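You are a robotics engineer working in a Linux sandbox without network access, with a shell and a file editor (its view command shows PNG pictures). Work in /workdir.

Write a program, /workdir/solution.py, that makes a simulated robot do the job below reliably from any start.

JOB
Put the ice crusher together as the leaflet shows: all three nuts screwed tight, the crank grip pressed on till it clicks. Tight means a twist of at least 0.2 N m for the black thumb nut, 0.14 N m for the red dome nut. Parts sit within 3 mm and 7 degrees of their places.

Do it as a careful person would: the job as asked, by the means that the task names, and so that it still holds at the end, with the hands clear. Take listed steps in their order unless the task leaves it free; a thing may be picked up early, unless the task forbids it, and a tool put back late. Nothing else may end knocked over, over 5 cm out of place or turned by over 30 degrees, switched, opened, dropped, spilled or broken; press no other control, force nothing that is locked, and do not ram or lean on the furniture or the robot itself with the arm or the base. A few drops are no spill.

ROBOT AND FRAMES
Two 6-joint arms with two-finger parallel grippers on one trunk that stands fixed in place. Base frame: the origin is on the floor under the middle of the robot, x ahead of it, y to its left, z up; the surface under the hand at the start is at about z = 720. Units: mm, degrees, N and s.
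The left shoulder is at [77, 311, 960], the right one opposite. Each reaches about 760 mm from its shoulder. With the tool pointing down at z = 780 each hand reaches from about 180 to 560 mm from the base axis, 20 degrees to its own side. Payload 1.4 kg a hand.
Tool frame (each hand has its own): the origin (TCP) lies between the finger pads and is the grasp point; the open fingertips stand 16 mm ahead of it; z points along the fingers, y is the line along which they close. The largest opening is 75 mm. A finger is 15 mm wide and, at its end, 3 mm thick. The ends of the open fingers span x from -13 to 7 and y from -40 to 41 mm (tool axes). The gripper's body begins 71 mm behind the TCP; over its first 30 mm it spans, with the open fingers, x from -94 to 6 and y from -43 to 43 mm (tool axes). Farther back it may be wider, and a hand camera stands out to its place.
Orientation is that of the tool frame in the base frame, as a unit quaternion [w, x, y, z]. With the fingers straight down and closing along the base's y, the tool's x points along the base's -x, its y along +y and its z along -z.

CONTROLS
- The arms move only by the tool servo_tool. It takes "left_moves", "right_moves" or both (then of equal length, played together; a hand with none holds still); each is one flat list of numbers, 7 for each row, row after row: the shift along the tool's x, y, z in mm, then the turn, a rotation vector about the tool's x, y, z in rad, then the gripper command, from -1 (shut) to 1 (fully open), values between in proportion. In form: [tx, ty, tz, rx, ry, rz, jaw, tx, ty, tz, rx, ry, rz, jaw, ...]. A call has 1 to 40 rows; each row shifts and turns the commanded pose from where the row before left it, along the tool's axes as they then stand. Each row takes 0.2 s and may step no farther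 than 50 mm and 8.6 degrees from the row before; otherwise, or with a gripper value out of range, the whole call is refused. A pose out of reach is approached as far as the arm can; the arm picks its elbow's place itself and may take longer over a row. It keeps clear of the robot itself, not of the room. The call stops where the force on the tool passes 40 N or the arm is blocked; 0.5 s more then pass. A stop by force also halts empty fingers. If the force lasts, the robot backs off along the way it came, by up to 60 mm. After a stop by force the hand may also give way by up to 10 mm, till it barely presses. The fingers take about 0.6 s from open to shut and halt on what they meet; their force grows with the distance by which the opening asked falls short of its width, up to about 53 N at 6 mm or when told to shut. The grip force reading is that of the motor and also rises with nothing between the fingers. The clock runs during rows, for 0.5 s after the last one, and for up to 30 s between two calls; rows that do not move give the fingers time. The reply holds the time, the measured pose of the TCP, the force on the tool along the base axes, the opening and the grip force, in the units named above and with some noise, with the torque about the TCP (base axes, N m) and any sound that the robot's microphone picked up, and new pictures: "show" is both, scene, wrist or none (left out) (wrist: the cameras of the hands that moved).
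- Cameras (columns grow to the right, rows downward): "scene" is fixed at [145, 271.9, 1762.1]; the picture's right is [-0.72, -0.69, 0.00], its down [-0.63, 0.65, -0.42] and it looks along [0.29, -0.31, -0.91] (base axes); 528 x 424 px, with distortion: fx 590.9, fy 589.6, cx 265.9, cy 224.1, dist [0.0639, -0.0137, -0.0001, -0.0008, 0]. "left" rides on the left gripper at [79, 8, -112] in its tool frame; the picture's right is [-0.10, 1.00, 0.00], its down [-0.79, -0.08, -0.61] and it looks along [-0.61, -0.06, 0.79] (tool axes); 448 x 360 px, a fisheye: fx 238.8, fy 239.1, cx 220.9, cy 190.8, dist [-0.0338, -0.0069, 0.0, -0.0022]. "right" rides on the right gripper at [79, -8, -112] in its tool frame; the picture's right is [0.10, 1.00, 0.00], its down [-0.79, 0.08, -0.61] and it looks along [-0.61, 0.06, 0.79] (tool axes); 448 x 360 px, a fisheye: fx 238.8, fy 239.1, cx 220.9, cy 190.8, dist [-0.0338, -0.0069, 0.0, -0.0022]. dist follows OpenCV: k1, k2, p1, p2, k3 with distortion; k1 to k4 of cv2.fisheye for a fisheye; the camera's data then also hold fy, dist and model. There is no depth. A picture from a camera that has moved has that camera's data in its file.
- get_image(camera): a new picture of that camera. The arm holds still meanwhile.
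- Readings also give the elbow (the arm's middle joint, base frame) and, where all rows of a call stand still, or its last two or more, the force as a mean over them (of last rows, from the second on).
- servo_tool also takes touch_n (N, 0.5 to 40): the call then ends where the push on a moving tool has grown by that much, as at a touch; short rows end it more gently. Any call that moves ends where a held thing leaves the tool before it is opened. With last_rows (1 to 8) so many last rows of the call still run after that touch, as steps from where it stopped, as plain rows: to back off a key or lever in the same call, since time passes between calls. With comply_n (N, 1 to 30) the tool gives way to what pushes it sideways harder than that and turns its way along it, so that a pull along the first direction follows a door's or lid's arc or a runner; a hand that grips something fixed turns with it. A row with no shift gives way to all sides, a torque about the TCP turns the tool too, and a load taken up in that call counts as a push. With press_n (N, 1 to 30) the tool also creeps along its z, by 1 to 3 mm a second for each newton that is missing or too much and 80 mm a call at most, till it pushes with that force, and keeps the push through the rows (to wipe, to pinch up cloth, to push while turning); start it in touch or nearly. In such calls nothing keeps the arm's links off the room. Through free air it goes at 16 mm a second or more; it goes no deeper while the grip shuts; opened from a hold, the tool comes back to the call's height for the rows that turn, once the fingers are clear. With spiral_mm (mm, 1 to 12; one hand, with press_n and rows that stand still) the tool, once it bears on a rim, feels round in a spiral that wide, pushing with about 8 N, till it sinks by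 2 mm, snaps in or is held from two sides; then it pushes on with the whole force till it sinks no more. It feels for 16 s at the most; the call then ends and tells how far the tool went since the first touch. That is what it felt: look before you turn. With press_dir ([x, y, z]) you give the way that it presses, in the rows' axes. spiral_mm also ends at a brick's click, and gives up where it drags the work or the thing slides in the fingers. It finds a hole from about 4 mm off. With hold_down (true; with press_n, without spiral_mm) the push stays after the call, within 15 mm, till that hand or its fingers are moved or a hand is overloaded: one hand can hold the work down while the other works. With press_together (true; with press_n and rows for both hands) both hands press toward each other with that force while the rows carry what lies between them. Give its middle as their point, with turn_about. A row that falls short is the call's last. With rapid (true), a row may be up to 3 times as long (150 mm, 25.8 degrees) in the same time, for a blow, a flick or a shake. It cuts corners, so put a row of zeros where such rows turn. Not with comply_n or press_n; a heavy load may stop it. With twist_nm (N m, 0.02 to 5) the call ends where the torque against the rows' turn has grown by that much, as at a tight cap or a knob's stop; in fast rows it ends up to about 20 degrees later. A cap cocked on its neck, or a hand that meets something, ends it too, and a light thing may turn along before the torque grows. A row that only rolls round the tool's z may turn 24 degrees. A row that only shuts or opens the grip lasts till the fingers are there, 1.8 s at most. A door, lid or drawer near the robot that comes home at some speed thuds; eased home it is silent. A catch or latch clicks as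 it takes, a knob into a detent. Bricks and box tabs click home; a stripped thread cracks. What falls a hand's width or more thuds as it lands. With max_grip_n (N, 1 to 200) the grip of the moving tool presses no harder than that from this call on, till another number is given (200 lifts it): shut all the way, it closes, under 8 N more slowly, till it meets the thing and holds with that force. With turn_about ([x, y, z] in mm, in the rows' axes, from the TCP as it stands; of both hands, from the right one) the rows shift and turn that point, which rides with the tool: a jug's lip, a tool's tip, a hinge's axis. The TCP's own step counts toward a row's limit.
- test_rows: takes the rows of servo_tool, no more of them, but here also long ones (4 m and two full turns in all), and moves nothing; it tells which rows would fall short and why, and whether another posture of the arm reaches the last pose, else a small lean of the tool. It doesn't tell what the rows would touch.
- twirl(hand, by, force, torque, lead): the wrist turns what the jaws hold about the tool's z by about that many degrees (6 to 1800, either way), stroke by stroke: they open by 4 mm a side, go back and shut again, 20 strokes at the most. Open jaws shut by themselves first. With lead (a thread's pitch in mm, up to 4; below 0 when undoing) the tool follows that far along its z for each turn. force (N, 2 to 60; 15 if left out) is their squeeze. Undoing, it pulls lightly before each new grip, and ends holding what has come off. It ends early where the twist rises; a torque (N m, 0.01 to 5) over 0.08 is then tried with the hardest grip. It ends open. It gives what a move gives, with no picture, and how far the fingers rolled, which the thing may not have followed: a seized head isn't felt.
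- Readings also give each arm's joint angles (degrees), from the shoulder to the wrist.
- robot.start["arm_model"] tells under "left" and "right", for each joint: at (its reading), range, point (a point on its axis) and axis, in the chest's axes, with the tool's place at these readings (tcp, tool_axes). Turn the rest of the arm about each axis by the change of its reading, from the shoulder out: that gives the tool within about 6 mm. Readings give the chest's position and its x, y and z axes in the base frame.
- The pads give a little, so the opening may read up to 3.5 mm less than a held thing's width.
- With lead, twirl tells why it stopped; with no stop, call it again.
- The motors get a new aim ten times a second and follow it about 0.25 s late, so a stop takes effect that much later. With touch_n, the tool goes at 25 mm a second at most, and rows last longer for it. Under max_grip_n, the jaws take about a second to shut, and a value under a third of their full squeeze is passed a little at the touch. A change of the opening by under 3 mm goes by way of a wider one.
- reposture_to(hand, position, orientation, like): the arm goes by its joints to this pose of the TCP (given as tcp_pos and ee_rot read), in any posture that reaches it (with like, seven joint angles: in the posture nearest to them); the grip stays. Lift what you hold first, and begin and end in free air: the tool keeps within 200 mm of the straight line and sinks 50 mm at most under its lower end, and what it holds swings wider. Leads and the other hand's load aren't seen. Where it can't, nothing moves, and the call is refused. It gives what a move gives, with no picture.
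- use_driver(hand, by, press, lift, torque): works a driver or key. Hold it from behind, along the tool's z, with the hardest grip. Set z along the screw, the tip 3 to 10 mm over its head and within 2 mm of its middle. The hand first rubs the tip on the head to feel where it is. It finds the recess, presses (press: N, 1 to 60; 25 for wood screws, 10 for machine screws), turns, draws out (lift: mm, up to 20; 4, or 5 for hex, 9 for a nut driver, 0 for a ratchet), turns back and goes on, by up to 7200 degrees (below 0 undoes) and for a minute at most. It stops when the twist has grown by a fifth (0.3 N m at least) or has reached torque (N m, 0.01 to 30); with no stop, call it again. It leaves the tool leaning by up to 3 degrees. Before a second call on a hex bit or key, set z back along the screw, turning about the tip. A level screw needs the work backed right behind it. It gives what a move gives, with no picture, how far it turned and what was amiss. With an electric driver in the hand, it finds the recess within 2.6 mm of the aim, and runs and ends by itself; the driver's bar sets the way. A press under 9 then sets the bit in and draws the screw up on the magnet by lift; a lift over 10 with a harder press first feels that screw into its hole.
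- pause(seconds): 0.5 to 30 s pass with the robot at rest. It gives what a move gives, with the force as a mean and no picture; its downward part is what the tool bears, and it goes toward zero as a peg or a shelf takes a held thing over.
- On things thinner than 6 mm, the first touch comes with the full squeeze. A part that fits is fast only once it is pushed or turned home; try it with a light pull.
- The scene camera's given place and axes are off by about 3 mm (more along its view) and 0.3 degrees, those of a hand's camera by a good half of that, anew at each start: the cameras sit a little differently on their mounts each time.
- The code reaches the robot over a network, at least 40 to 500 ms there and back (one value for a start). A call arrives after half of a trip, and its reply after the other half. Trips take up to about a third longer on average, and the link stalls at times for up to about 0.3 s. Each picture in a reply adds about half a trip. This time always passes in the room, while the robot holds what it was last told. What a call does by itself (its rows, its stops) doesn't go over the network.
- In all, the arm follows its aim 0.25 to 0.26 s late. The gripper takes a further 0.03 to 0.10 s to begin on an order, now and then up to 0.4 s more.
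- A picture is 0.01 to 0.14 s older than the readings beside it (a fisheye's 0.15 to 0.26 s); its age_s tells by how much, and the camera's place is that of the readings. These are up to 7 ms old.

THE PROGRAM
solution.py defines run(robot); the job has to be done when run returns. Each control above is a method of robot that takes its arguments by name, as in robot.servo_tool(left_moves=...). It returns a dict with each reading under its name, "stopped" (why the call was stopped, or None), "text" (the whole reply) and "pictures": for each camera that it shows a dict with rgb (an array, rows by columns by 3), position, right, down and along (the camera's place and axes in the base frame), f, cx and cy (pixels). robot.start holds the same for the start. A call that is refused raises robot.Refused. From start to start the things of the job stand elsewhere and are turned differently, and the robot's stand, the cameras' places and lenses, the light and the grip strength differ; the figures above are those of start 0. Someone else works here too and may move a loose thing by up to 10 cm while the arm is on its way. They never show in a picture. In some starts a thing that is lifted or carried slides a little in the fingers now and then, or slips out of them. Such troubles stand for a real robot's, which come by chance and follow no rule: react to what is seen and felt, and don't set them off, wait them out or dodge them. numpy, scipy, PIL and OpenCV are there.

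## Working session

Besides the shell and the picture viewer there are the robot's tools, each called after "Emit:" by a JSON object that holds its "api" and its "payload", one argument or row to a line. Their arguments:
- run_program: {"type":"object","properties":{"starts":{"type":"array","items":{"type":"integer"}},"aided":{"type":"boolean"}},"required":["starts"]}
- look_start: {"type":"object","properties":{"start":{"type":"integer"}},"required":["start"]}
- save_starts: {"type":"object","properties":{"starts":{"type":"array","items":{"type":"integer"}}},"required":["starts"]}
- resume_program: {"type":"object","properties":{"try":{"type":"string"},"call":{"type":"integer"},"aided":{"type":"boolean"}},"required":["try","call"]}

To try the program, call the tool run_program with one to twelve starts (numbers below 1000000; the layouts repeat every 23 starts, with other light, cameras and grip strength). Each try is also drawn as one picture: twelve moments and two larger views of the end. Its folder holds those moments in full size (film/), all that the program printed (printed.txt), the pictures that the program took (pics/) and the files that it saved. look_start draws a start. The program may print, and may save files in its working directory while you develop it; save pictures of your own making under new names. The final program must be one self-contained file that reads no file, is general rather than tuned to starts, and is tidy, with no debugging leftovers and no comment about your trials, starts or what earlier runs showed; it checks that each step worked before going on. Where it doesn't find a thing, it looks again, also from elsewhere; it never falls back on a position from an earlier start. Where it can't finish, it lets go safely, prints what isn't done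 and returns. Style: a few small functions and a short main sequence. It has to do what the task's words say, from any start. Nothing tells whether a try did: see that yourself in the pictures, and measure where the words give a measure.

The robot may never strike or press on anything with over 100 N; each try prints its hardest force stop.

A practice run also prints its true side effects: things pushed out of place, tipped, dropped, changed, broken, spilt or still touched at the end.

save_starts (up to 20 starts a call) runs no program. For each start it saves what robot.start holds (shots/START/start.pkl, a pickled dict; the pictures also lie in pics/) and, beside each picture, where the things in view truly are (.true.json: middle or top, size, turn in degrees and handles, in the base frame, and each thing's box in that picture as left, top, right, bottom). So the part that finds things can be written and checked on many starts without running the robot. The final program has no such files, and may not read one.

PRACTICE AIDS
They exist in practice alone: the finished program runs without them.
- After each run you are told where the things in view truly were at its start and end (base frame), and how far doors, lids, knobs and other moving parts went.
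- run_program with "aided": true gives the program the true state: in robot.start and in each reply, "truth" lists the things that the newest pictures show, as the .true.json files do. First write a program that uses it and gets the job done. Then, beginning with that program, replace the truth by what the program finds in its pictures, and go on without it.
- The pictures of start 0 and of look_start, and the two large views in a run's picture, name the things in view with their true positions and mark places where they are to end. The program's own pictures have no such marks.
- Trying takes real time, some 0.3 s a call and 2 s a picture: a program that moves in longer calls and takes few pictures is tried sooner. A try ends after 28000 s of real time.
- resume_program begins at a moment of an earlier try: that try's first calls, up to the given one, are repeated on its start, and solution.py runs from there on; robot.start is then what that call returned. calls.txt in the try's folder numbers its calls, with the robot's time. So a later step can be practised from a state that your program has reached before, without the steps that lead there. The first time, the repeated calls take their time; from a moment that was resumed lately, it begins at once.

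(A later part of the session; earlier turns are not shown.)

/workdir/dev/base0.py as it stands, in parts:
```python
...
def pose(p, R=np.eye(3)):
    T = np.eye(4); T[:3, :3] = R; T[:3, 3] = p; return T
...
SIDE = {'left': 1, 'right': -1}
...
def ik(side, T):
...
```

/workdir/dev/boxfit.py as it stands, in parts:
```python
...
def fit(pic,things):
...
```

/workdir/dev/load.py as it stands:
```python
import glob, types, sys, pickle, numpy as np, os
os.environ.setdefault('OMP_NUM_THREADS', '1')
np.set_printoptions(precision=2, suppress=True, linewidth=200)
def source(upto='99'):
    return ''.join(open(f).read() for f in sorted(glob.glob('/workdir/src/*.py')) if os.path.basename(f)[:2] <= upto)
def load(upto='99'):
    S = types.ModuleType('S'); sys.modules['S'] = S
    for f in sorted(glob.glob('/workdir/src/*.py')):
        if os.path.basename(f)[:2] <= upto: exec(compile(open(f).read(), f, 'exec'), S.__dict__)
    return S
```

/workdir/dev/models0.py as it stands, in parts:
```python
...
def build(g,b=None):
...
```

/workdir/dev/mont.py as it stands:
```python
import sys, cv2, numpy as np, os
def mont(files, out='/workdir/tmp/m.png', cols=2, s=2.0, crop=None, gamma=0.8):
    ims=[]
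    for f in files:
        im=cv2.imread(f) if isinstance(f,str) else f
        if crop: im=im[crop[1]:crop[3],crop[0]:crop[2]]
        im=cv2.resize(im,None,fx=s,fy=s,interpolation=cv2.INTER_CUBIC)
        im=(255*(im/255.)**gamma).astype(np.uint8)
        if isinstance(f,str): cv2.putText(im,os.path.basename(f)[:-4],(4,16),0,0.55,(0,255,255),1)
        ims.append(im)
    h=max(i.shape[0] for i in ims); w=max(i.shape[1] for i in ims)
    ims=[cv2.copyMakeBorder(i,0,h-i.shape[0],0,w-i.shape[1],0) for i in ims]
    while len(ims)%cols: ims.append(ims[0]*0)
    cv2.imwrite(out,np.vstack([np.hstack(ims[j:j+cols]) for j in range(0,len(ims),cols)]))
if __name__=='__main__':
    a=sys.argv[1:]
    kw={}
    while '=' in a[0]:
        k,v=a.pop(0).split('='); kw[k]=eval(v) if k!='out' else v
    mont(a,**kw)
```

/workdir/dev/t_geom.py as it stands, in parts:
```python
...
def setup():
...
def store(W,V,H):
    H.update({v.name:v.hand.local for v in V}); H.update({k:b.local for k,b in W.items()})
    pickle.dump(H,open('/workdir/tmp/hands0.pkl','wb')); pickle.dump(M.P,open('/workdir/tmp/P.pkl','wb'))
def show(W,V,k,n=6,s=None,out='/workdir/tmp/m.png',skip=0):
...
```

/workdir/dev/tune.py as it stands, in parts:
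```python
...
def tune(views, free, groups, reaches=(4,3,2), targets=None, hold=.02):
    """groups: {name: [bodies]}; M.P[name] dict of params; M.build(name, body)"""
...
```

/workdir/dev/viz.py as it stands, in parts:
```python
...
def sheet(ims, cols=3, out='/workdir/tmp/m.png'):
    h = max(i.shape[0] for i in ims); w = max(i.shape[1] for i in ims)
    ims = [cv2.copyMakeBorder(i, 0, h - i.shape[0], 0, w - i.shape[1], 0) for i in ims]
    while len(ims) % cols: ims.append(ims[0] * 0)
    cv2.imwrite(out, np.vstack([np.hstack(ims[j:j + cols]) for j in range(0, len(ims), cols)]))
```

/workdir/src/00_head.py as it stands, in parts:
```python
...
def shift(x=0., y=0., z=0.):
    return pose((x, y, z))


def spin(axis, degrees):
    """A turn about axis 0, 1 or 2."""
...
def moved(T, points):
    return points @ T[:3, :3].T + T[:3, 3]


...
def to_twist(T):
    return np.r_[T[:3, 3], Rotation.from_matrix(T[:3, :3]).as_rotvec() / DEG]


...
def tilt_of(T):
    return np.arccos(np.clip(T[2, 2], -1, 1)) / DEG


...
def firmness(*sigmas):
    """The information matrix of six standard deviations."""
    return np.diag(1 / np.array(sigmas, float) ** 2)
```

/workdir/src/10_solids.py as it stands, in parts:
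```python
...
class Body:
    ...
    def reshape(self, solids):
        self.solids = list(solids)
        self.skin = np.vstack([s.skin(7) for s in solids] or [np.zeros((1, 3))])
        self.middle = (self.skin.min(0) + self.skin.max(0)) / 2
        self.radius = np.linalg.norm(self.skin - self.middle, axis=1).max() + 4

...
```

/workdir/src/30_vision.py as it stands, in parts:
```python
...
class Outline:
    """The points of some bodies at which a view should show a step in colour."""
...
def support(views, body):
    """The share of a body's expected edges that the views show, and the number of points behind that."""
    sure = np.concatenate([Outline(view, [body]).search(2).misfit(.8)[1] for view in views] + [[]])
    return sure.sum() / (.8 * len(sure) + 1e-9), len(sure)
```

View /workdir/tmp/m.png

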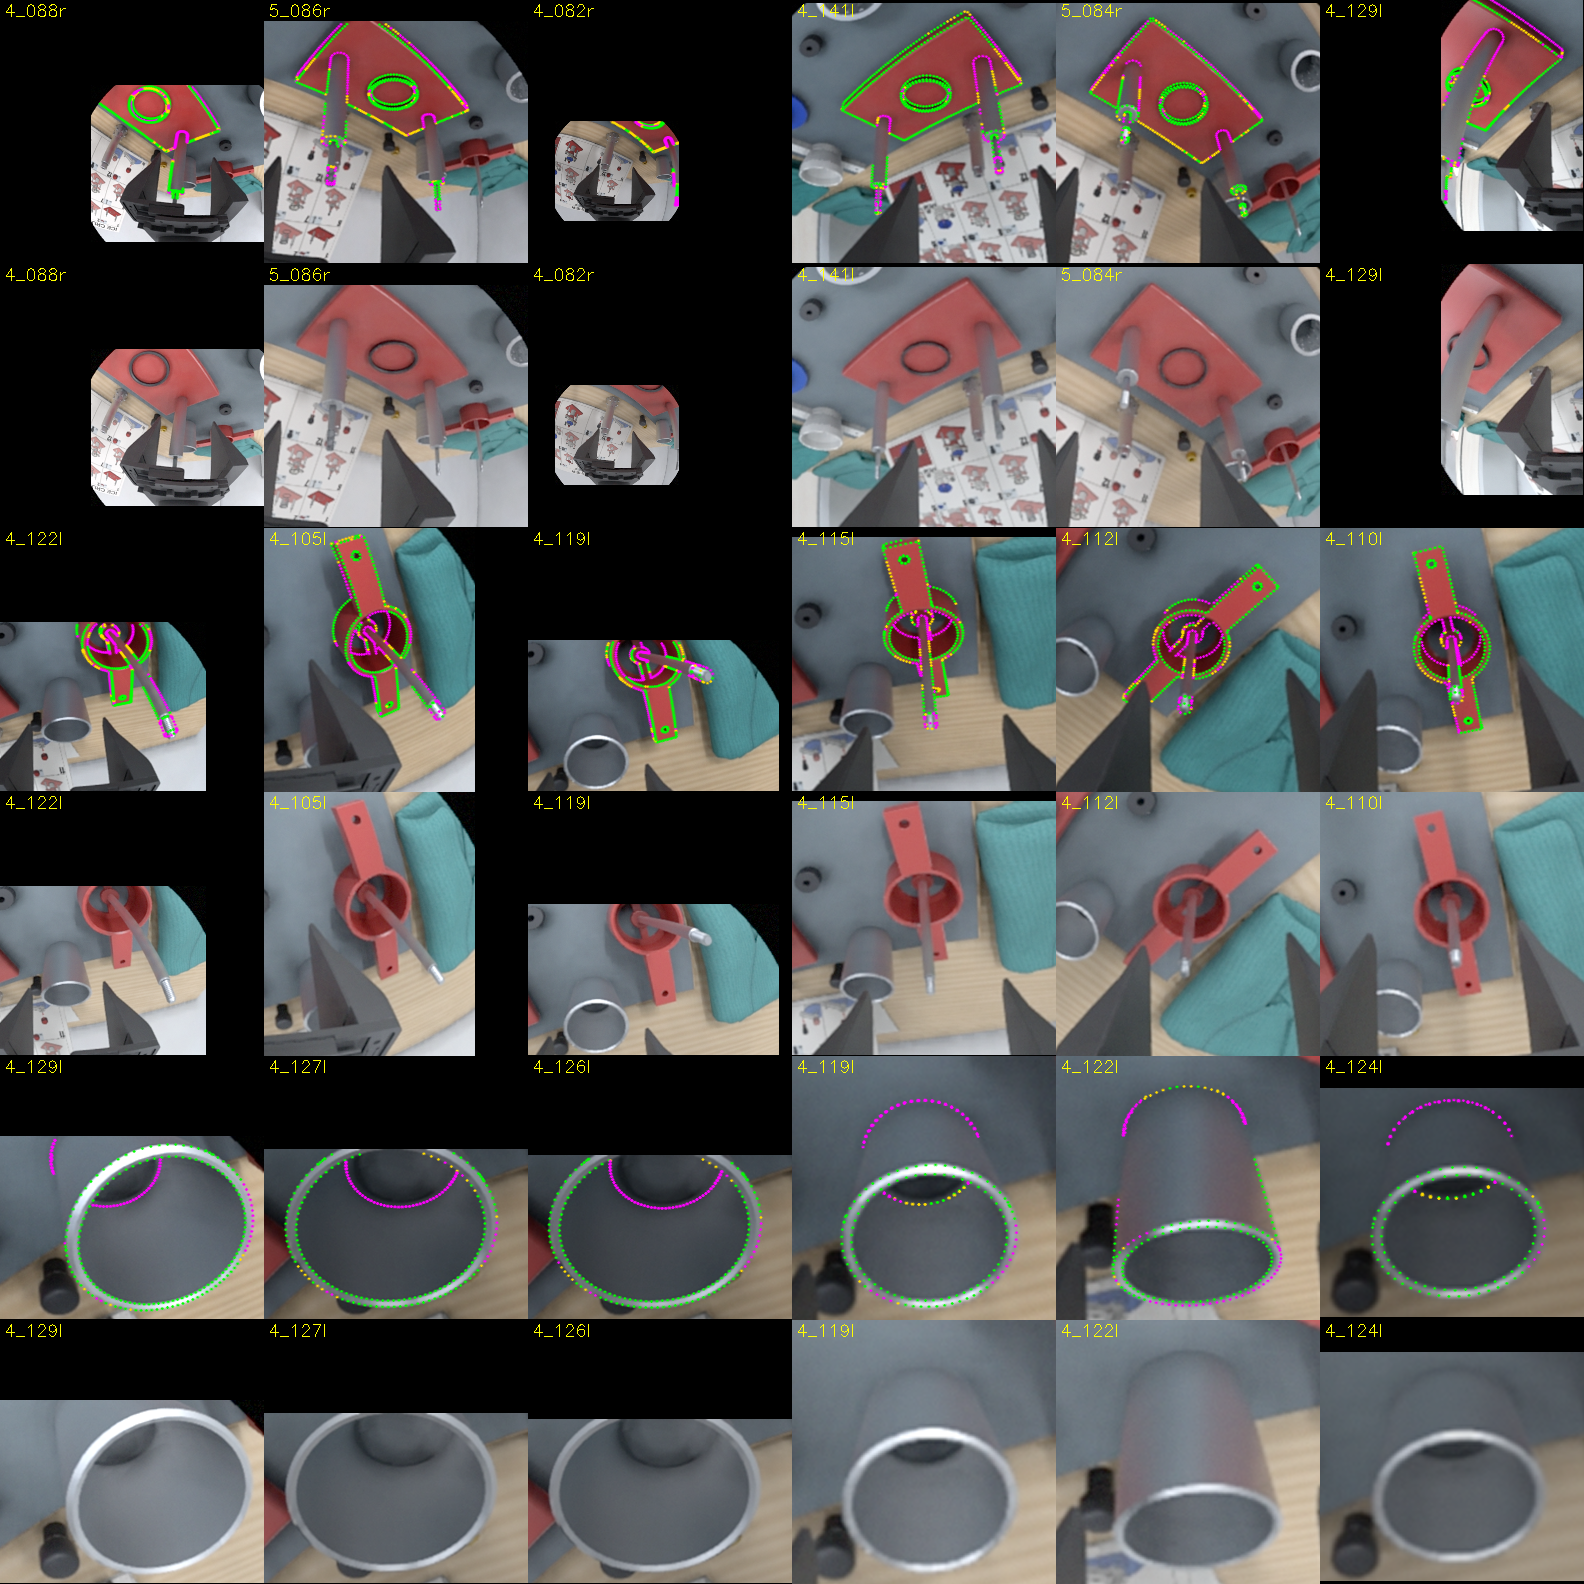

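```bash
cd /workdir/dev; rm -f ../tmp/m.png; cat > t_show.py <<'E'
from t_geom import *
W,V,H=setup()
ims=[]
for k in sys.argv[1:]: ims+=show(W,V,k,3)
viz.sheet(ims,6)
E
python3 t_show.py ring rotor hopper lid crank; cp ../tmp/m.png ../tmp/m2.png; python3 t_show.py nut dome grip bush
```

```text
(no output)
```

View /workdir/tmp/m2.png

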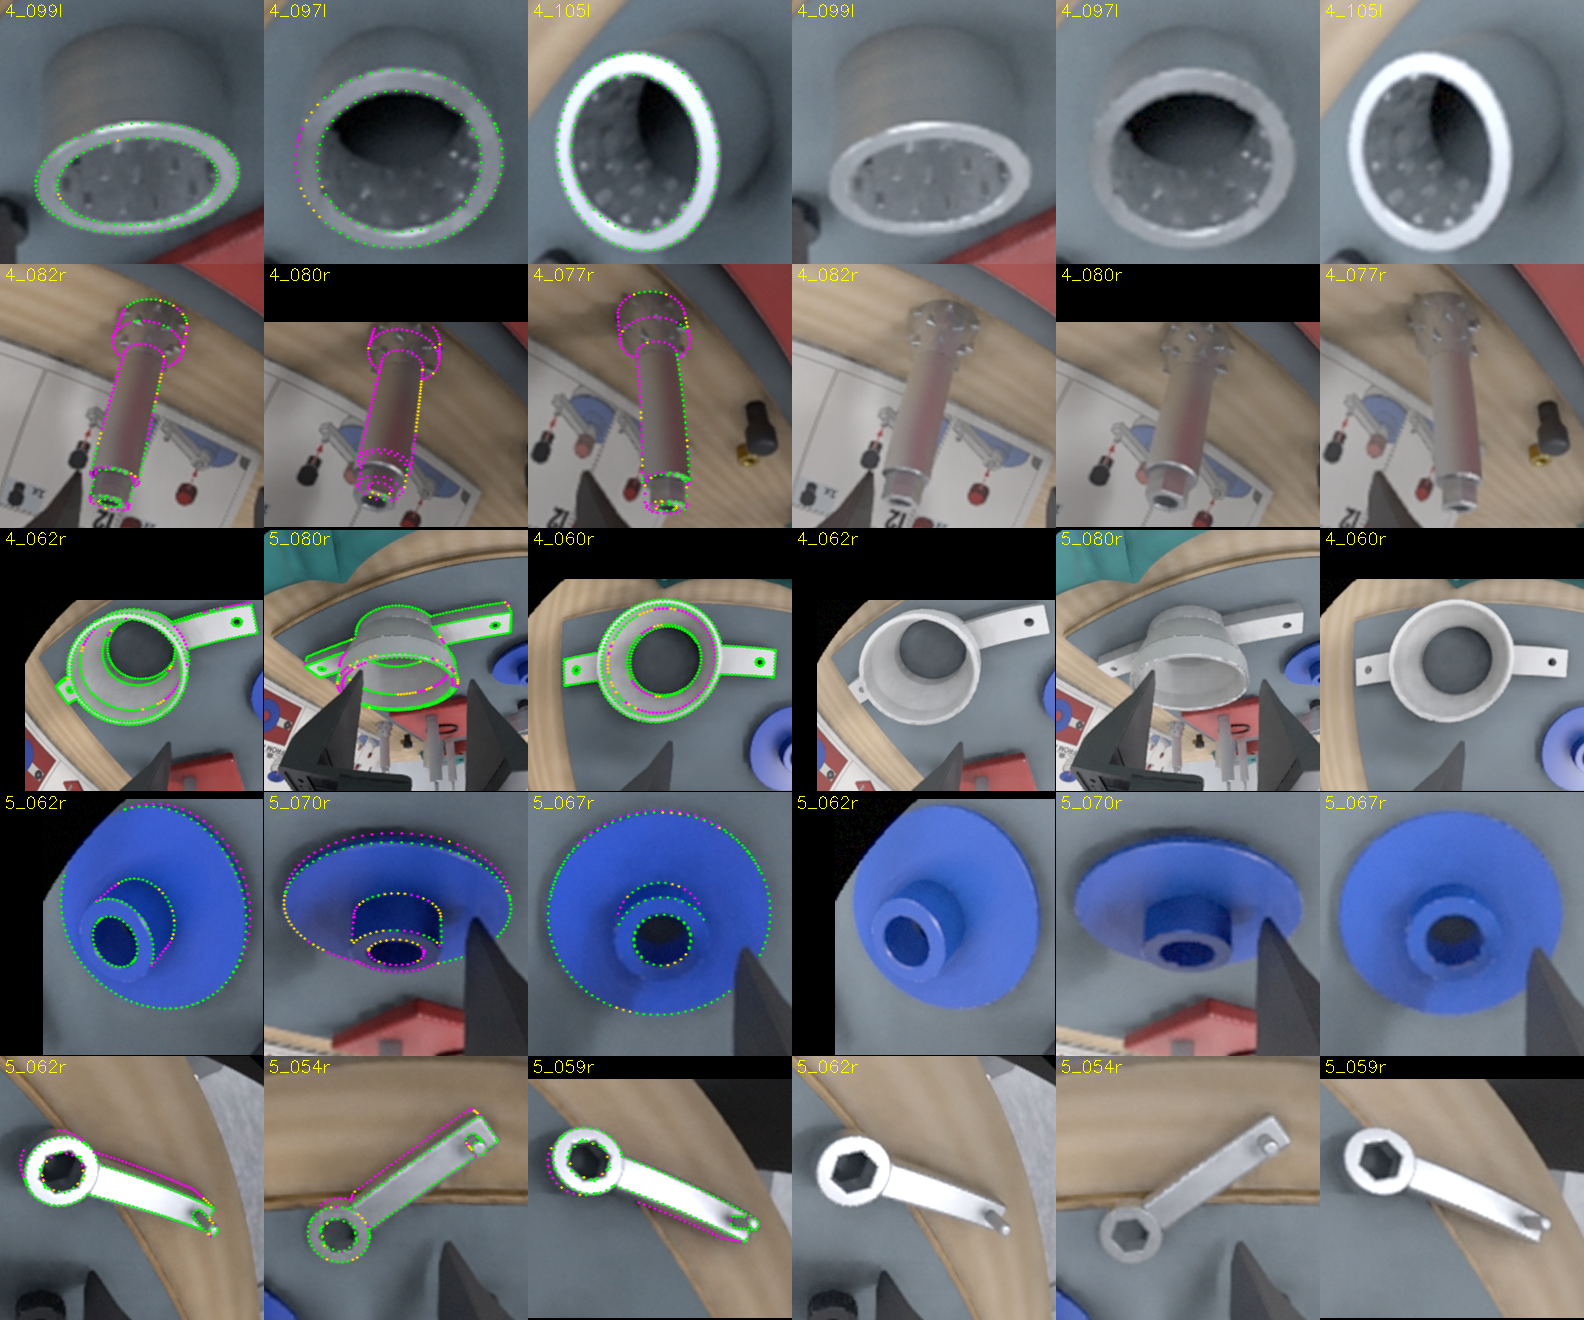

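View /workdir/tmp/m.png

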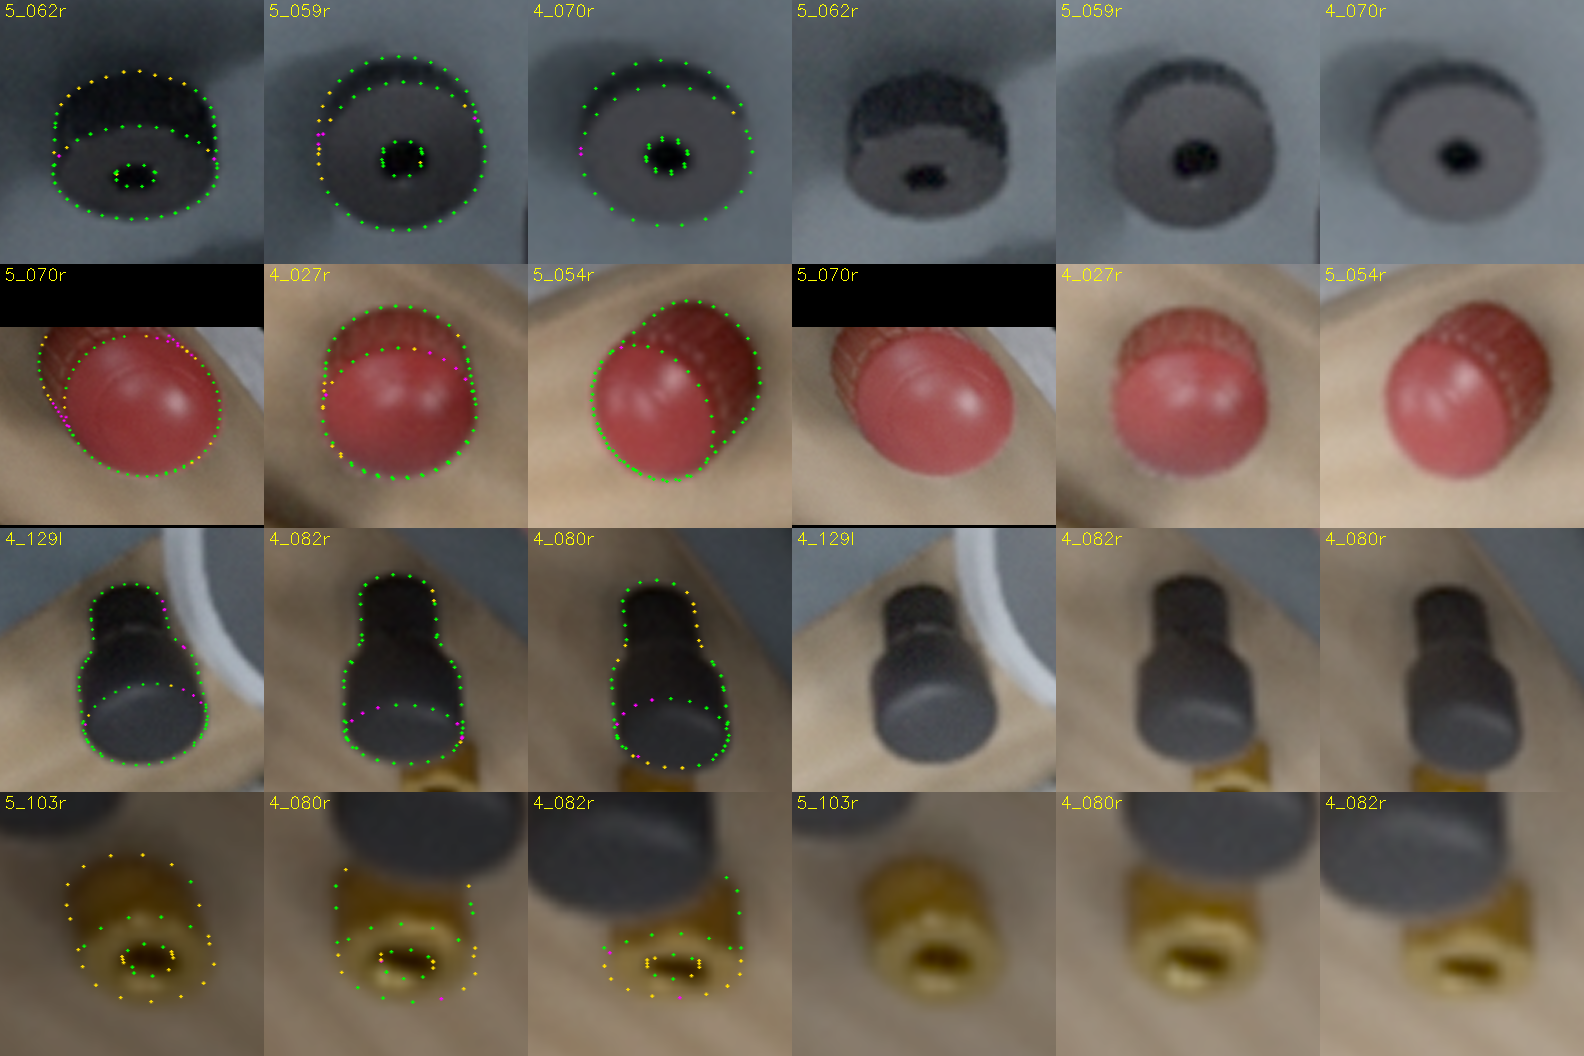

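```bash
cd /workdir/dev; cat > t_arm.py <<'E'
from t_geom import *
import base0 as B
W,V,H=setup()
T=[b for k,b in W.items() if k not in('crank','rotor')]
D=[]
for v in V:
    I=fit([v],[v.hand],T,(4,2,2))
    q=B.ik(v.side,v.hand.belief); qc=B.ik(v.side,v.r['cmd'])
    D.append(dict(name=v.name,side=v.side,read=v.hand.belief,true=v.hand.local,I=I,q=q,qc=qc))
pickle.dump(D,open('/workdir/tmp/armdata.pkl','wb'))
store(W,V,H)
for d in D:
    sd=np.sqrt(np.diag(np.linalg.inv(d['I']+1e-6*np.eye(6))))
    print(d['name'],d['q'].round(0),'dq',(B.ik(d['side'],d['true'])-d['q']).round(1),'dp',(d['true'][:3,3]-d['read'][:3,3]).round(1),'sd %.1f'%sd[:3].max())
E
python3 t_arm.py
```

```text
4_022r [ 35.   5. 128.  48.   0.   0.] dq [-2.1  3.1 -2.3  3.5 -1.6 -0.4] dp [  2.5 -13.6  -0.4] sd 1.0
4_024r [ 36.  20. 137.  24.   0.   0.] dq [-1.4  3.4 -3.5  4.6 -2.8  0.5] dp [  4.1 -12.8  -0.9] sd 0.7
4_027r [ 35.  18. 141.  18.  -1.   8.] dq [-2.5  2.7 -2.3  3.5 -1.1 -0.9] dp [  2.3 -13.9  -2.3] sd 0.6
4_030r [ 58.  32.  96.  64.   6. -23.] dq [-2.1  1.9 -1.4  4.1 -2.4 -0.6] dp [  9.3 -19.6   1. ] sd 0.6
4_033r [ 59.  33.  98.  62.   6. -24.] dq [-2.4  1.7 -1.1  3.5 -2.4 -0.5] dp [ 10.6 -18.9   0.6] sd 0.6
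4_035r [ 59.  32. 102.  58.   9. -33.] dq [-2.5  1.8 -1.1  3.5 -2.1 -1.1] dp [ 10.5 -19.5  -0.3] sd 0.7
4_038r [ 56.  48.  61.  85.   4. -15.] dq [-1.2  2.6 -3.1  4.4 -2.2  0.3] dp [  7.3 -14.    0.4] sd 0.4
4_041r [ 56.  49.  82.  68.   4. -14.] dq [-1.7  2.1 -2.   3.6 -2.4  0. ] dp [  9.  -15.8   0. ] sd 0.6
4_043r [ 54.  29. 112.  35.   8. -13.] dq [-1.9  2.4 -1.9  3.7 -1.6 -0.5] dp [  6.8 -16.7  -5.2] sd 0.7
4_047r [ 37.  37.  78.  80.  -1. -14.] dq [-1.2  3.2 -4.1  4.8 -2.   0.7] dp [  4.8 -11.1   2.9] sd 0.6
4_049r [ 37.  38.  93.  67.  -2. -14.] dq [-1.1  2.8 -3.5  4.1 -2.   0.6] dp [ 5.3 -9.5  2.5] sd 0.3
4_051r [ 35.  10. 131.  24.  -4.   1.] dq [-1.7  3.  -2.4  3.6 -0.6 -0.5] dp [  0.9 -12.6  -5.5] sd 0.3
4_055r [26. 49. 52. 83. -4. -6.] dq [-0.7  5.3 -7.8  6.8 -1.3  0.7] dp [ 0.5 -8.7 -2.5] sd 0.3
4_057r [25. 50. 71. 69. -4. -7.] dq [-0.7  3.5 -5.2  5.4 -1.4  0.5] dp [ 1.1 -8.3  0.7] sd 0.2
4_060r [ 29.  45.  81.  63.  -4. -61.] dq [-1.2  3.6 -5.   5.5 -1.7  0.6] dp [  2.8 -13.    0. ] sd 0.2
4_062r [ 19.  30. 103.  37.  17. -52.] dq [-0.6  3.5 -4.2  5.4 -1.3  0.3] dp [-2.2 -8.9 -6.3] sd 0.1
4_066r [ 46.  48.  43.  84.   1. -10.] dq [-1.2  4.1 -5.9  5.6 -1.2  0.2] dp [  4.8 -13.2  -4.9] sd 0.4
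4_068r [46. 47. 59. 76.  0. -8.] dq [-1.   3.1 -3.8  4.3 -1.5  0.2] dp [  4.4 -12.   -3.5] sd 0.3
4_070r [ 44.  18. 105.  30.   4.  -9.] dq [-1.4  2.4 -1.6  2.9 -0.7 -0.2] dp [  3.8 -12.9 -11.2] sd 0.3
4_075r [25. 59. 53. 21.  1. -6.] dq [-0.6  4.7 -7.5  6.8 -0.4  0.5] dp [  1.2  -7.9 -16.3] sd 2.1
4_077r [25. 60. 55. 24. -0. -6.] dq [-0.6  4.2 -6.6  6.5 -0.5  0.4] dp [ -0.9  -9.  -15. ] sd 1.3
4_080r [32. 63. 46. 24. -8. -2.] dq [-1.4  5.1 -8.5  7.4 -0.2 -0.2] dp [  5.3 -16.4 -16.2] sd 1.5
4_082r [35. 65. 47. 28. -8.  2.] dq [-1.2  5.2 -8.8  7.5  0.   0.1] dp [  3.3 -13.  -14.9] sd 0.3
4_086r [45. 62. 20. 63.  2. -7.] dq [nan nan nan nan nan nan] dp [  6.4 -17.6   7.8] sd 4.3
4_088r [45. 57. 62. 34.  2. -6.] dq [-1.1  5.1 -9.8  6.5 -0.7  0.2] dp [15.2 -2.8 -2.2] sd 0.1
4_094l [-40.  25.  87.  68.  -1.   1.] dq [-1.2 -0.3  0.5 -0.6  2.6 -0.7] dp [ 0.3 -0.2 -0.2] sd 0.3
4_097l [-40.  35. 101.  45.  -1.   0.] dq [-1.1  0.   0.1 -0.2  2.6 -0.7] dp [ 0.3  0.3 -0.4] sd 0.2
4_099l [-40.  17. 136.  -1.  -1.   0.] dq [-1.2 -0.1  0.2 -0.4  2.8 -0.5] dp [ 1.  -0.   0.4] sd 0.2
4_103l [-21.  37.  68.  72.  -0.   0.] dq [-0.9 -0.7  1.  -0.8  2.3 -0.2] dp [-0.3  0.5  0.4] sd 0.3
4_105l [-21.  44.  83.  53.  -1.   1.] dq [-0.9 -0.8  1.1 -0.7  2.2 -0.3] dp [-1.3  0.2  0.9] sd 0.1
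4_107l [-21.  40.  67.  73.  -1.   1.] dq [-0.9 -0.8  1.3 -1.   2.3 -0.3] dp [-1.   0.4 -0.6] sd 0.3
4_110l [-6. 47. 62. 80. -0.  0.] dq [-0.6 -0.9  1.5 -1.2  2.1 -0.1] dp [-0.1  2.2 -0.1] sd 0.3
4_112l [ -1.  34.  84.  64.  -1. -52.] dq [-1.1 -0.9  1.5 -1.2  2.1 -0.9] dp [-1.8 -1.5 -1.7] sd 0.3
4_115l [ -6.  12. 116.  24.   1.  -2.] dq [-0.7 -0.9  0.9 -0.7  2.6  0. ] dp [-1.   3.1  1.6] sd 0.3
4_117l [ -6.   8. 111.  30.   1.  -0.] dq [-0.6 -0.9  0.9 -0.4  2.5 -0.2] dp [-2.   3.   1.4] sd 0.5
4_119l [-14.  62.  44.  67.   1.  -0.] dq [-0.8 -1.4  2.9 -1.3  2.7 -0.4] dp [-3.6  1.6 -0.4] sd 0.1
4_122l [-14.  39.  93.  23.   0.  -0.] dq [-0.8 -0.4  1.  -1.2  2.7 -0.2] dp [ 0.2  1.4 -0.3] sd 0.1
4_124l [-14.  30.  82.  36.   0.  -0.] dq [-0.8 -0.7  1.2 -0.7  2.7 -0.3] dp [-2.2  0.9 -0. ] sd 0.4
4_126l [-13.  66.  46.  42.  -4.   9.] dq [-1.2 -1.7  3.6 -2.9  3.1 -0.3] dp [-1.2 -2.8  0.1] sd 0.2
4_127l [-13.  66.  46.  42.  -4.   9.] dq [-1.2 -1.5  3.1 -1.9  2.9  0.1] dp [-3.2 -2.6  0. ] sd 0.2
4_129l [-19.  65.  51.  43.  -6.  13.] dq [-1.1 -0.8  2.1 -1.9  2.7 -0.2] dp [-1.5 -2.8 -2.2] sd 0.1
4_136l [-29.  37.  60.  71.   0.   0.] dq [-0.9 -0.7  1.1 -0.6  2.6 -0.4] dp [-0.7  1.2  0.5] sd 0.3
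4_139l [-29.  37.  67.  66.   0.   0.] dq [-0.8 -0.5  0.7 -0.3  2.6 -0.4] dp [-0.5  1.5  0.6] sd 0.3
4_141l [-29.  14. 111.  19.   0.  -0.] dq [-0.9 -0.4  0.5 -0.3  2.8 -0.3] dp [-0.4  1.6  0.7] sd 0.2
5_040l [-11.   5.  86.  62. -49.  56.] dq [-0.5 -0.5  0.5 -1.   2.3 -0.2] dp [ 2.6  2.1 -2.3] sd 1.5
5_049r [ 43.  24. 104.  54.  -0.  50.] dq [-1.3  2.2 -1.8  3.1 -1.7  0.5] dp [  4.  -12.5  -4.4] sd 0.3
5_051r [ 43.  33. 112.  35.   0.  53.] dq [-1.5  2.2 -2.3  3.8 -1.9 -0.1] dp [  5.  -14.4  -4. ] sd 0.2
5_054r [ 47.  30. 120.  26.  -9.  57.] dq [-2.1  2.3 -1.9  3.4 -1.5 -0.5] dp [  6.2 -17.6  -6.1] sd 0.2
5_057r [46. 40. 76. 61. -1.  4.] dq [-1.1  2.9 -3.4  5.2 -1.6 -1. ] dp [  2.8 -16.3  -2.9] sd 0.2
5_059r [45. 49. 83. 48. -0.  0.] dq [-1.3  2.4 -3.1  4.7 -1.8  0.1] dp [  4.  -15.8  -2.2] sd 0.2
5_062r [ 46.  34. 117.  10.  -0.  -0.] dq [-1.7  2.3 -2.1  4.  -0.9 -0.6] dp [  2.5 -16.9  -8.8] sd 0.2
5_065r [ 27.  25. 102.  50.   0.  -1.] dq [-1.4  2.8 -3.2  3.9 -1.3  0.2] dp [  2.8 -11.6  -1.8] sd 0.2
5_067r [ 27.  34. 107.  39.   0.  -0.] dq [-1.4  2.7 -3.5  4.7 -1.4  0.2] dp [  1.8 -12.   -0.6] sd 0.1
5_070r [ 27.  16. 146. -13.  -1.   0.] dq [-1.7  3.  -2.7  3.5 -0.2 -0.2] dp [  1.2 -10.7 -10.2] sd 0.1
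5_073r [10. 41. 68. 68.  0. -0.] dq [-0.3  4.3 -6.4  6.3 -1.   1. ] dp [-1.5 -4.6 -1.3] sd 0.3
5_076r [10. 47. 77. 56.  0. -0.] dq [-0.4  3.7 -5.7  5.9 -1.1  1.1] dp [-0.9 -5.1 -0.6] sd 0.2
5_078r [ 15.  45.  85.  52.   0. -53.] dq [-0.8  3.7 -5.4  5.8 -1.2  0.3] dp [-0.3 -9.5 -2. ] sd 0.2
5_080r [  2.  33. 108.  27.  30. -63.] dq [ 0.1  3.4 -4.4  5.1 -1.   1.2] dp [-2.6 -2.1 -7.9] sd 0.2
5_084r [31. 36. 66. 55.  3. -4.] dq [-1.1  3.6 -4.6  5.7 -1.5  1.6] dp [  0.6 -14.1  -8.8] sd 0.3
5_086r [ 30.  23. 107.   9.   0.  -0.] dq [-1.1  3.  -2.8  3.6 -0.   0.2] dp [  2.8  -8.5 -14.5] sd 0.2
5_101r [28. 43. 61. 25. -1.  1.] dq [-0.8  3.9 -5.   5.2 -0.4  1. ] dp [  3.4  -8.6 -18.7] sd 1.2
5_103r [ 33.  49.  61.  23. -17.  15.] dq [-0.8  4.2 -6.5  6.3 -1.1  0.5] dp [  4.8 -10.7 -14.4] sd 2.0
```

```bash
cd /workdir/dev; cat > t_arm2.py <<'E'
from tune import *
import base0 as B
D=[d for d in pickle.load(open('/workdir/tmp/armdata.pkl','rb')) if d['name'] not in ('4_086r','4_088r')]
def frames(side,q):
    F=[B.pose([60,300*B.SIDE[side],960])]
    F.append(F[-1]@spin(2,q[0])@shift(20)); F.append(F[-1]@spin(1,q[1])@shift(z=264)); F.append(F[-1]@spin(1,q[2])@shift(-60,0,245))
    F.append(F[-1]@spin(1,q[3])@shift(z=74)); F.append(F[-1]@spin(0,-q[4])); F.append(F[-1]@spin(2,q[5])@shift(44,0,166.35))
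    return F
def adj(F,T):
    # twist at frame F -> twist in T frame
    R=T[:3,:3].T@F[:3,:3]; r=T[:3,:3].T@(F[:3,3]-T[:3,3]); A=np.zeros((6,6)); A[:3,:3]=R; A[3:,3:]=R; A[:3,3:]=np.cross(r,R.T).T*DEG
    return A
def cols(d,kinds):
    F=frames(d['side'],d['q']); T=F[-1]; A=[adj(f,T) for f in F]; ax=[5,4,4,4,3,5]; J=np.array([A[i][:,ax[i]] for i in range(6)]).T; C={}
    for i in range(6):
        if 'q' in kinds: C['q%d'%(i+1)]=(J[:,i],2)
        if 'gain' in kinds: C['gain%d'%(i+1)]=(J[:,i]*(d['q'][i]-[0,35,90,45,0,0][i])/57,1)
        if 'fr' in kinds: C['fr%d'%(i+1)]=(J[:,i]*np.clip(d['q'][i]-d['qc'][i],-1,1),.5)
        if 'g' in kinds and i>0:
            o=F[i][:3,3]; a=F[i][:3,ax[i]-3]; ms=[(F[2][:3,3]*.5+F[1][:3,3]*.5,1.5,1),(F[3][:3,3]*.5+F[2][:3,3]*.5,1.2,2),(F[4][:3,3],.7,3),(moved(T,np.array([-35,0,-100.])),.9,5)]
            tau=sum(m*9.81*np.cross(p-o,-UP)@a/1000 for p,m,k in ms if k>=i)
            C['g%d'%(i+1)]=(J[:,i]*tau,[0,.3,.3,1,1,1][i])
    for k in range(6):
        if 'tool' in kinds: C['tool%d'%k]=(np.eye(6)[k],4)
        if 'base' in kinds: C['base%d'%k]=(A[0][:,k],[4,4,4,1,1,1][k])
        if 'wrot' in kinds and k>2: C['wrot%d'%k]=(np.r_[0,0,0,T[k-3,:3]],3)
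        if 'links' in kinds:
            for i in range(1,6): C['l%d%d'%(i,k)]=(A[i][:,k],[1,1,1,.5,.5,.5][k])
    return C
def run(kinds):
  print('==',kinds)
  for side in ('right','left'):
    Ds=[d for d in D if d['side']==side]; C=[cols(d,kinds) for d in Ds]; names=list(C[0]); X=[np.array([c[n][0] for n in names]).T for c in C]
    y=[to_twist(inv(d['read'])@d['true']) for d in Ds]; Wt=[np.linalg.inv(np.linalg.inv(d['I'])*9+np.diag([.5,.5,.5,.15,.15,.15])**2) for d in Ds]
    H=np.diag([1/C[0][n][1]**2 for n in names])+sum(x.T@w@x for x,w in zip(X,Wt)); g=sum(x.T@w@r for x,w,r in zip(X,Wt,y)); p=np.linalg.solve(H,g)
    res=np.array([r-x@np.linalg.solve(H-x.T@w@x,g-x.T@w@r) for x,w,r in zip(X,Wt,y)]); good=np.array([np.linalg.inv(d['I'])[:3,:3].trace()<.5 for d in Ds])
    print(side,'LOO rms',np.sqrt((res[good]**2).mean(0)),' '.join('%s=%.2f'%(n,x) for n,x in zip(names,p) if n[0]!='l'))
for k in (['tool'],['q'],['q','tool'],['q','tool','base'],['q','tool','g'],['q','tool','g','fr'],['q','tool','base','g','fr'],['q','tool','wrot','g','fr'],['q','tool','base','g','fr','gain'],['q','tool','base','g','fr','links']): run(k)
E
python3 t_arm2.py
```

```text
== ['tool']
right LOO rms [6.27 4.43 2.85 1.86 1.06 0.68] tool0=8.14 tool1=-9.50 tool2=3.28 tool3=1.24 tool4=3.75 tool5=1.53
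left LOO rms [1.12 1.91 1.14 0.41 0.52 0.23] tool0=0.77 tool1=-0.01 tool2=-0.34 tool3=-2.34 tool4=-0.21 tool5=0.50
== ['q']
right LOO rms [3.73 3.35 2.13 0.87 0.43 0.54] q1=-0.76 q2=2.13 q3=-2.38 q4=3.90 q5=1.94 q6=0.92
left LOO rms [1.55 1.4  1.08 0.34 0.39 0.23] q1=-0.84 q2=-0.11 q3=0.21 q4=-0.20 q5=-2.40 q6=-0.23
== ['q', 'tool']
right LOO rms [3.42 2.71 2.08 0.47 0.65 0.51] q1=-0.03 q2=1.94 q3=-2.01 q4=3.82 q5=2.70 q6=-0.21 tool0=-1.87 tool1=-3.41 tool2=0.43 tool3=-1.07 tool4=0.13 tool5=1.77
left LOO rms [1.02 1.56 1.12 0.32 0.26 0.23] q1=-0.83 q2=0.35 q3=-0.56 q4=-0.10 q5=-1.92 q6=0.07 tool0=3.37 tool1=0.79 tool2=-1.07 tool3=-0.62 tool4=-0.04 tool5=-0.32
== ['q', 'tool', 'base']
right LOO rms [1.34 1.3  0.87 0.26 0.35 0.44] q1=0.11 q2=1.26 q3=0.06 q4=3.55 q5=1.15 q6=0.44 tool0=0.70 base0=15.05 tool1=0.95 base1=-1.13 tool2=-1.64 base2=-3.90 tool3=-0.16 base3=0.11 tool4=-0.09 base4=-0.90 tool5=1.04 base5=0.03
left LOO rms [1.05 1.35 0.87 0.29 0.27 0.24] q1=-0.71 q2=0.62 q3=-0.86 q4=-0.35 q5=-1.98 q6=0.16 tool0=2.64 base0=-3.25 tool1=1.41 base1=0.93 tool2=-1.09 base2=-0.96 tool3=-0.64 base3=-0.14 tool4=0.37 base4=-0.12 tool5=-0.45 base5=-0.18
== ['q', 'tool', 'g']
right LOO rms [3.4  2.68 1.92 0.49 0.68 0.52] q1=-0.06 q2=3.61 g2=-0.11 q3=-2.87 g3=0.07 q4=4.02 g4=-0.01 q5=2.78 g5=-2.18 q6=-0.15 g6=-2.06 tool0=-1.51 tool1=-2.95 tool2=-1.34 tool3=-1.12 tool4=-0.11 tool5=1.67
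left LOO rms [1.13 1.48 0.92 0.31 0.33 0.23] q1=-0.75 q2=-1.22 g2=0.07 q3=0.06 g3=-0.02 q4=-0.20 g4=0.44 q5=-1.83 g5=0.44 q6=0.04 g6=0.01 tool0=2.97 tool1=0.48 tool2=2.37 tool3=-0.72 tool4=0.19 tool5=-0.22
== ['q', 'tool', 'g', 'fr']
right LOO rms [3.47 2.65 1.94 0.58 0.7  0.52] q1=0.08 fr1=-0.10 q2=3.67 fr2=-0.02 g2=-0.11 q3=-2.98 fr3=-0.21 g3=0.08 q4=4.08 fr4=-0.20 g4=0.02 q5=2.89 fr5=0.31 g5=-2.40 q6=-0.18 fr6=-0.22 g6=-1.96 tool0=-1.27 tool1=-3.12 tool2=-1.50 tool3=-1.25 tool4=-0.07 tool5=1.67
left LOO rms [1.16 0.93 0.98 0.25 0.36 0.2 ] q1=-0.77 fr1=0.48 q2=-1.00 fr2=0.01 g2=0.07 q3=0.05 fr3=-0.09 g3=-0.01 q4=-0.09 fr4=-0.13 g4=0.29 q5=-1.85 fr5=-0.20 g5=0.75 q6=0.01 fr6=-0.18 g6=0.04 tool0=1.76 tool1=0.25 tool2=1.28 tool3=-0.65 tool4=-0.07 tool5=-0.16
== ['q', 'tool', 'base', 'g', 'fr']
right LOO rms [1.32 1.24 0.67 0.26 0.38 0.4 ] q1=0.08 fr1=0.13 q2=0.90 fr2=0.03 g2=0.02 q3=0.42 fr3=-0.08 g3=-0.04 q4=3.54 fr4=-0.22 g4=0.34 q5=1.22 fr5=0.08 g5=-0.77 q6=0.44 fr6=-0.21 g6=-0.53 tool0=1.50 base0=15.69 tool1=1.03 base1=-0.88 tool2=0.85 base2=-1.54 tool3=-0.21 base3=0.13 tool4=-0.02 base4=-0.88 tool5=0.97 base5=0.02
left LOO rms [1.29 0.66 0.74 0.2  0.34 0.18] q1=-0.75 fr1=0.50 q2=0.51 fr2=0.05 g2=0.03 q3=-1.03 fr3=-0.08 g3=0.08 q4=-0.39 fr4=-0.12 g4=0.21 q5=-1.73 fr5=-0.23 g5=0.66 q6=0.08 fr6=-0.18 g6=0.03 tool0=1.43 base0=-3.38 tool1=1.00 base1=1.84 tool2=1.32 base2=1.03 tool3=-0.66 base3=-0.05 tool4=0.21 base4=-0.57 tool5=-0.43 base5=-0.19
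== ['q', 'tool', 'wrot', 'g', 'fr']
right LOO rms [3.4  2.81 1.81 0.52 0.69 0.53] q1=-0.26 fr1=-0.06 q2=4.62 fr2=-0.05 g2=-0.14 q3=-3.49 fr3=-0.22 g3=0.05 q4=4.95 fr4=-0.24 g4=-0.05 q5=2.19 fr5=0.24 g5=-2.27 q6=-0.08 fr6=-0.20 g6=-1.79 tool0=-2.81 tool1=-3.16 tool2=-2.26 tool3=-1.22 wrot3=0.24 tool4=0.53 wrot4=-1.63 tool5=2.09 wrot5=0.77
left LOO rms [1.21 0.86 1.   0.16 0.31 0.2 ] q1=-0.80 fr1=0.45 q2=-0.83 fr2=0.01 g2=0.06 q3=-0.08 fr3=-0.10 g3=0.00 q4=0.23 fr4=-0.16 g4=0.24 q5=-1.66 fr5=-0.22 g5=0.53 q6=0.15 fr6=-0.09 g6=0.05 tool0=0.48 tool1=0.96 tool2=1.07 tool3=-0.38 wrot3=0.20 tool4=0.06 wrot4=-0.62 tool5=-0.12 wrot5=0.32
== ['q', 'tool', 'base', 'g', 'fr', 'gain']
right LOO rms [1.35 1.28 0.73 0.26 0.39 0.41] q1=0.08 gain1=-0.00 fr1=0.14 q2=1.56 gain2=0.55 fr2=0.03 g2=-0.06 q3=0.34 gain3=-0.06 fr3=-0.06 g3=0.01 q4=3.40 gain4=-0.04 fr4=-0.21 g4=0.32 q5=1.22 gain5=-0.01 fr5=0.08 g5=-0.77 q6=0.44 gain6=-0.07 fr6=-0.22 g6=-0.49 tool0=1.63 base0=16.10 tool1=1.03 base1=-0.61 tool2=0.88 base2=-0.96 tool3=-0.20 base3=0.08 tool4=-0.03 base4=-0.79 tool5=0.96 base5=0.02
left LOO rms [1.27 0.77 0.79 0.26 0.36 0.15] q1=-0.72 gain1=0.22 fr1=0.55 q2=0.28 gain2=-0.03 fr2=0.03 g2=0.04 q3=-1.03 gain3=-0.01 fr3=-0.08 g3=0.09 q4=-0.07 gain4=-0.17 fr4=-0.13 g4=0.11 q5=-1.78 gain5=0.21 fr5=-0.23 g5=0.32 q6=0.13 gain6=0.48 fr6=-0.13 g6=0.01 tool0=1.31 base0=-2.58 tool1=1.31 base1=1.10 tool2=1.57 base2=0.75 tool3=-0.58 base3=-0.02 tool4=0.00 base4=-0.59 tool5=-0.50 base5=-0.18
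== ['q', 'tool', 'base', 'g', 'fr', 'links']
right LOO rms [1.37 1.3  0.69 0.26 0.37 0.43] q1=0.19 fr1=0.18 q2=1.01 fr2=0.03 g2=0.01 q3=0.37 fr3=-0.07 g3=-0.04 q4=3.37 fr4=-0.23 g4=0.29 q5=1.13 fr5=0.08 g5=-0.34 q6=0.45 fr6=-0.22 g6=-0.53 tool0=1.54 base0=16.27 tool1=1.02 base1=-1.03 tool2=1.06 base2=-1.25 tool3=-0.23 base3=0.08 tool4=0.01 base4=-0.85 tool5=1.01 base5=0.05
left LOO rms [1.31 0.78 0.71 0.18 0.32 0.19] q1=-0.86 fr1=0.43 q2=0.78 fr2=0.05 g2=0.02 q3=-1.13 fr3=-0.08 g3=0.09 q4=-0.13 fr4=-0.11 g4=0.15 q5=-2.22 fr5=-0.23 g5=-0.03 q6=0.29 fr6=-0.24 g6=0.03 tool0=1.10 base0=-3.68 tool1=1.65 base1=1.32 tool2=0.88 base2=0.78 tool3=-0.06 base3=0.04 tool4=0.25 base4=-0.66 tool5=-0.10 base5=-0.21
```

```bash
cd /workdir/dev; cat > t_crank.py <<'E'
from t_geom import *
W,V,H=setup(); b=W['crank']; b.belief=b.local; b.info=firmness(.5,.5,.5,3,3,2)
V=[v for v in V if len(Outline(v,[b]).points)>40]
M.FIXED['crank']='z0'; 
for ph in (0,30):
    M.PH=ph; M.P['crank'].update(z0=2,h=10,t=8,top=22); b.local=b.belief; b.reshape(M.build('crank',b))
    tune(V,[b],{'crank':[b]},(3,2,2),[b]); print(ph,support(V,b),tilt_of(b.T),moved(b.T,np.array([[28.5,0,11],[0,0,0],[70,0,0],[63,0,22]])))
viz.sheet(show(W,V,'crank',3),6)
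E
python3 t_crank.py; python3 mont.py out=../tmp/m2.png cols=2 s=1.75 ../runs/005_start0/pics/0{27,31}_right.png
```

```text
crank ro=12.2(0.0) h=9.3(0.3) af=13.4(0.1) w=5.7(0.0) l=70.9(0.2) t=8.2(0.3) px=63.1(0.1) pr=2.4(0.1) top=20.4(0.4)
0 (np.float64(0.7736550600805566), 3839) 13.252550690541147 [[263.   -53.85 738.79]
 [281.46 -77.22 731.95]
 [242.32 -19.96 722.44]
 [241.19 -25.58 744.81]]
crank ro=12.2(0.0) h=9.3(0.3) af=13.8(0.1) w=5.7(0.0) l=70.9(0.1) t=8.2(0.3) px=63.1(0.1) pr=2.4(0.1) top=20.4(0.4)
30 (np.float64(0.7856866329472808), 3849) 13.344634852165012 [[262.99 -53.85 738.78]
 [281.46 -77.21 731.95]
 [242.34 -19.95 722.44]
 [241.17 -25.59 744.79]]
```

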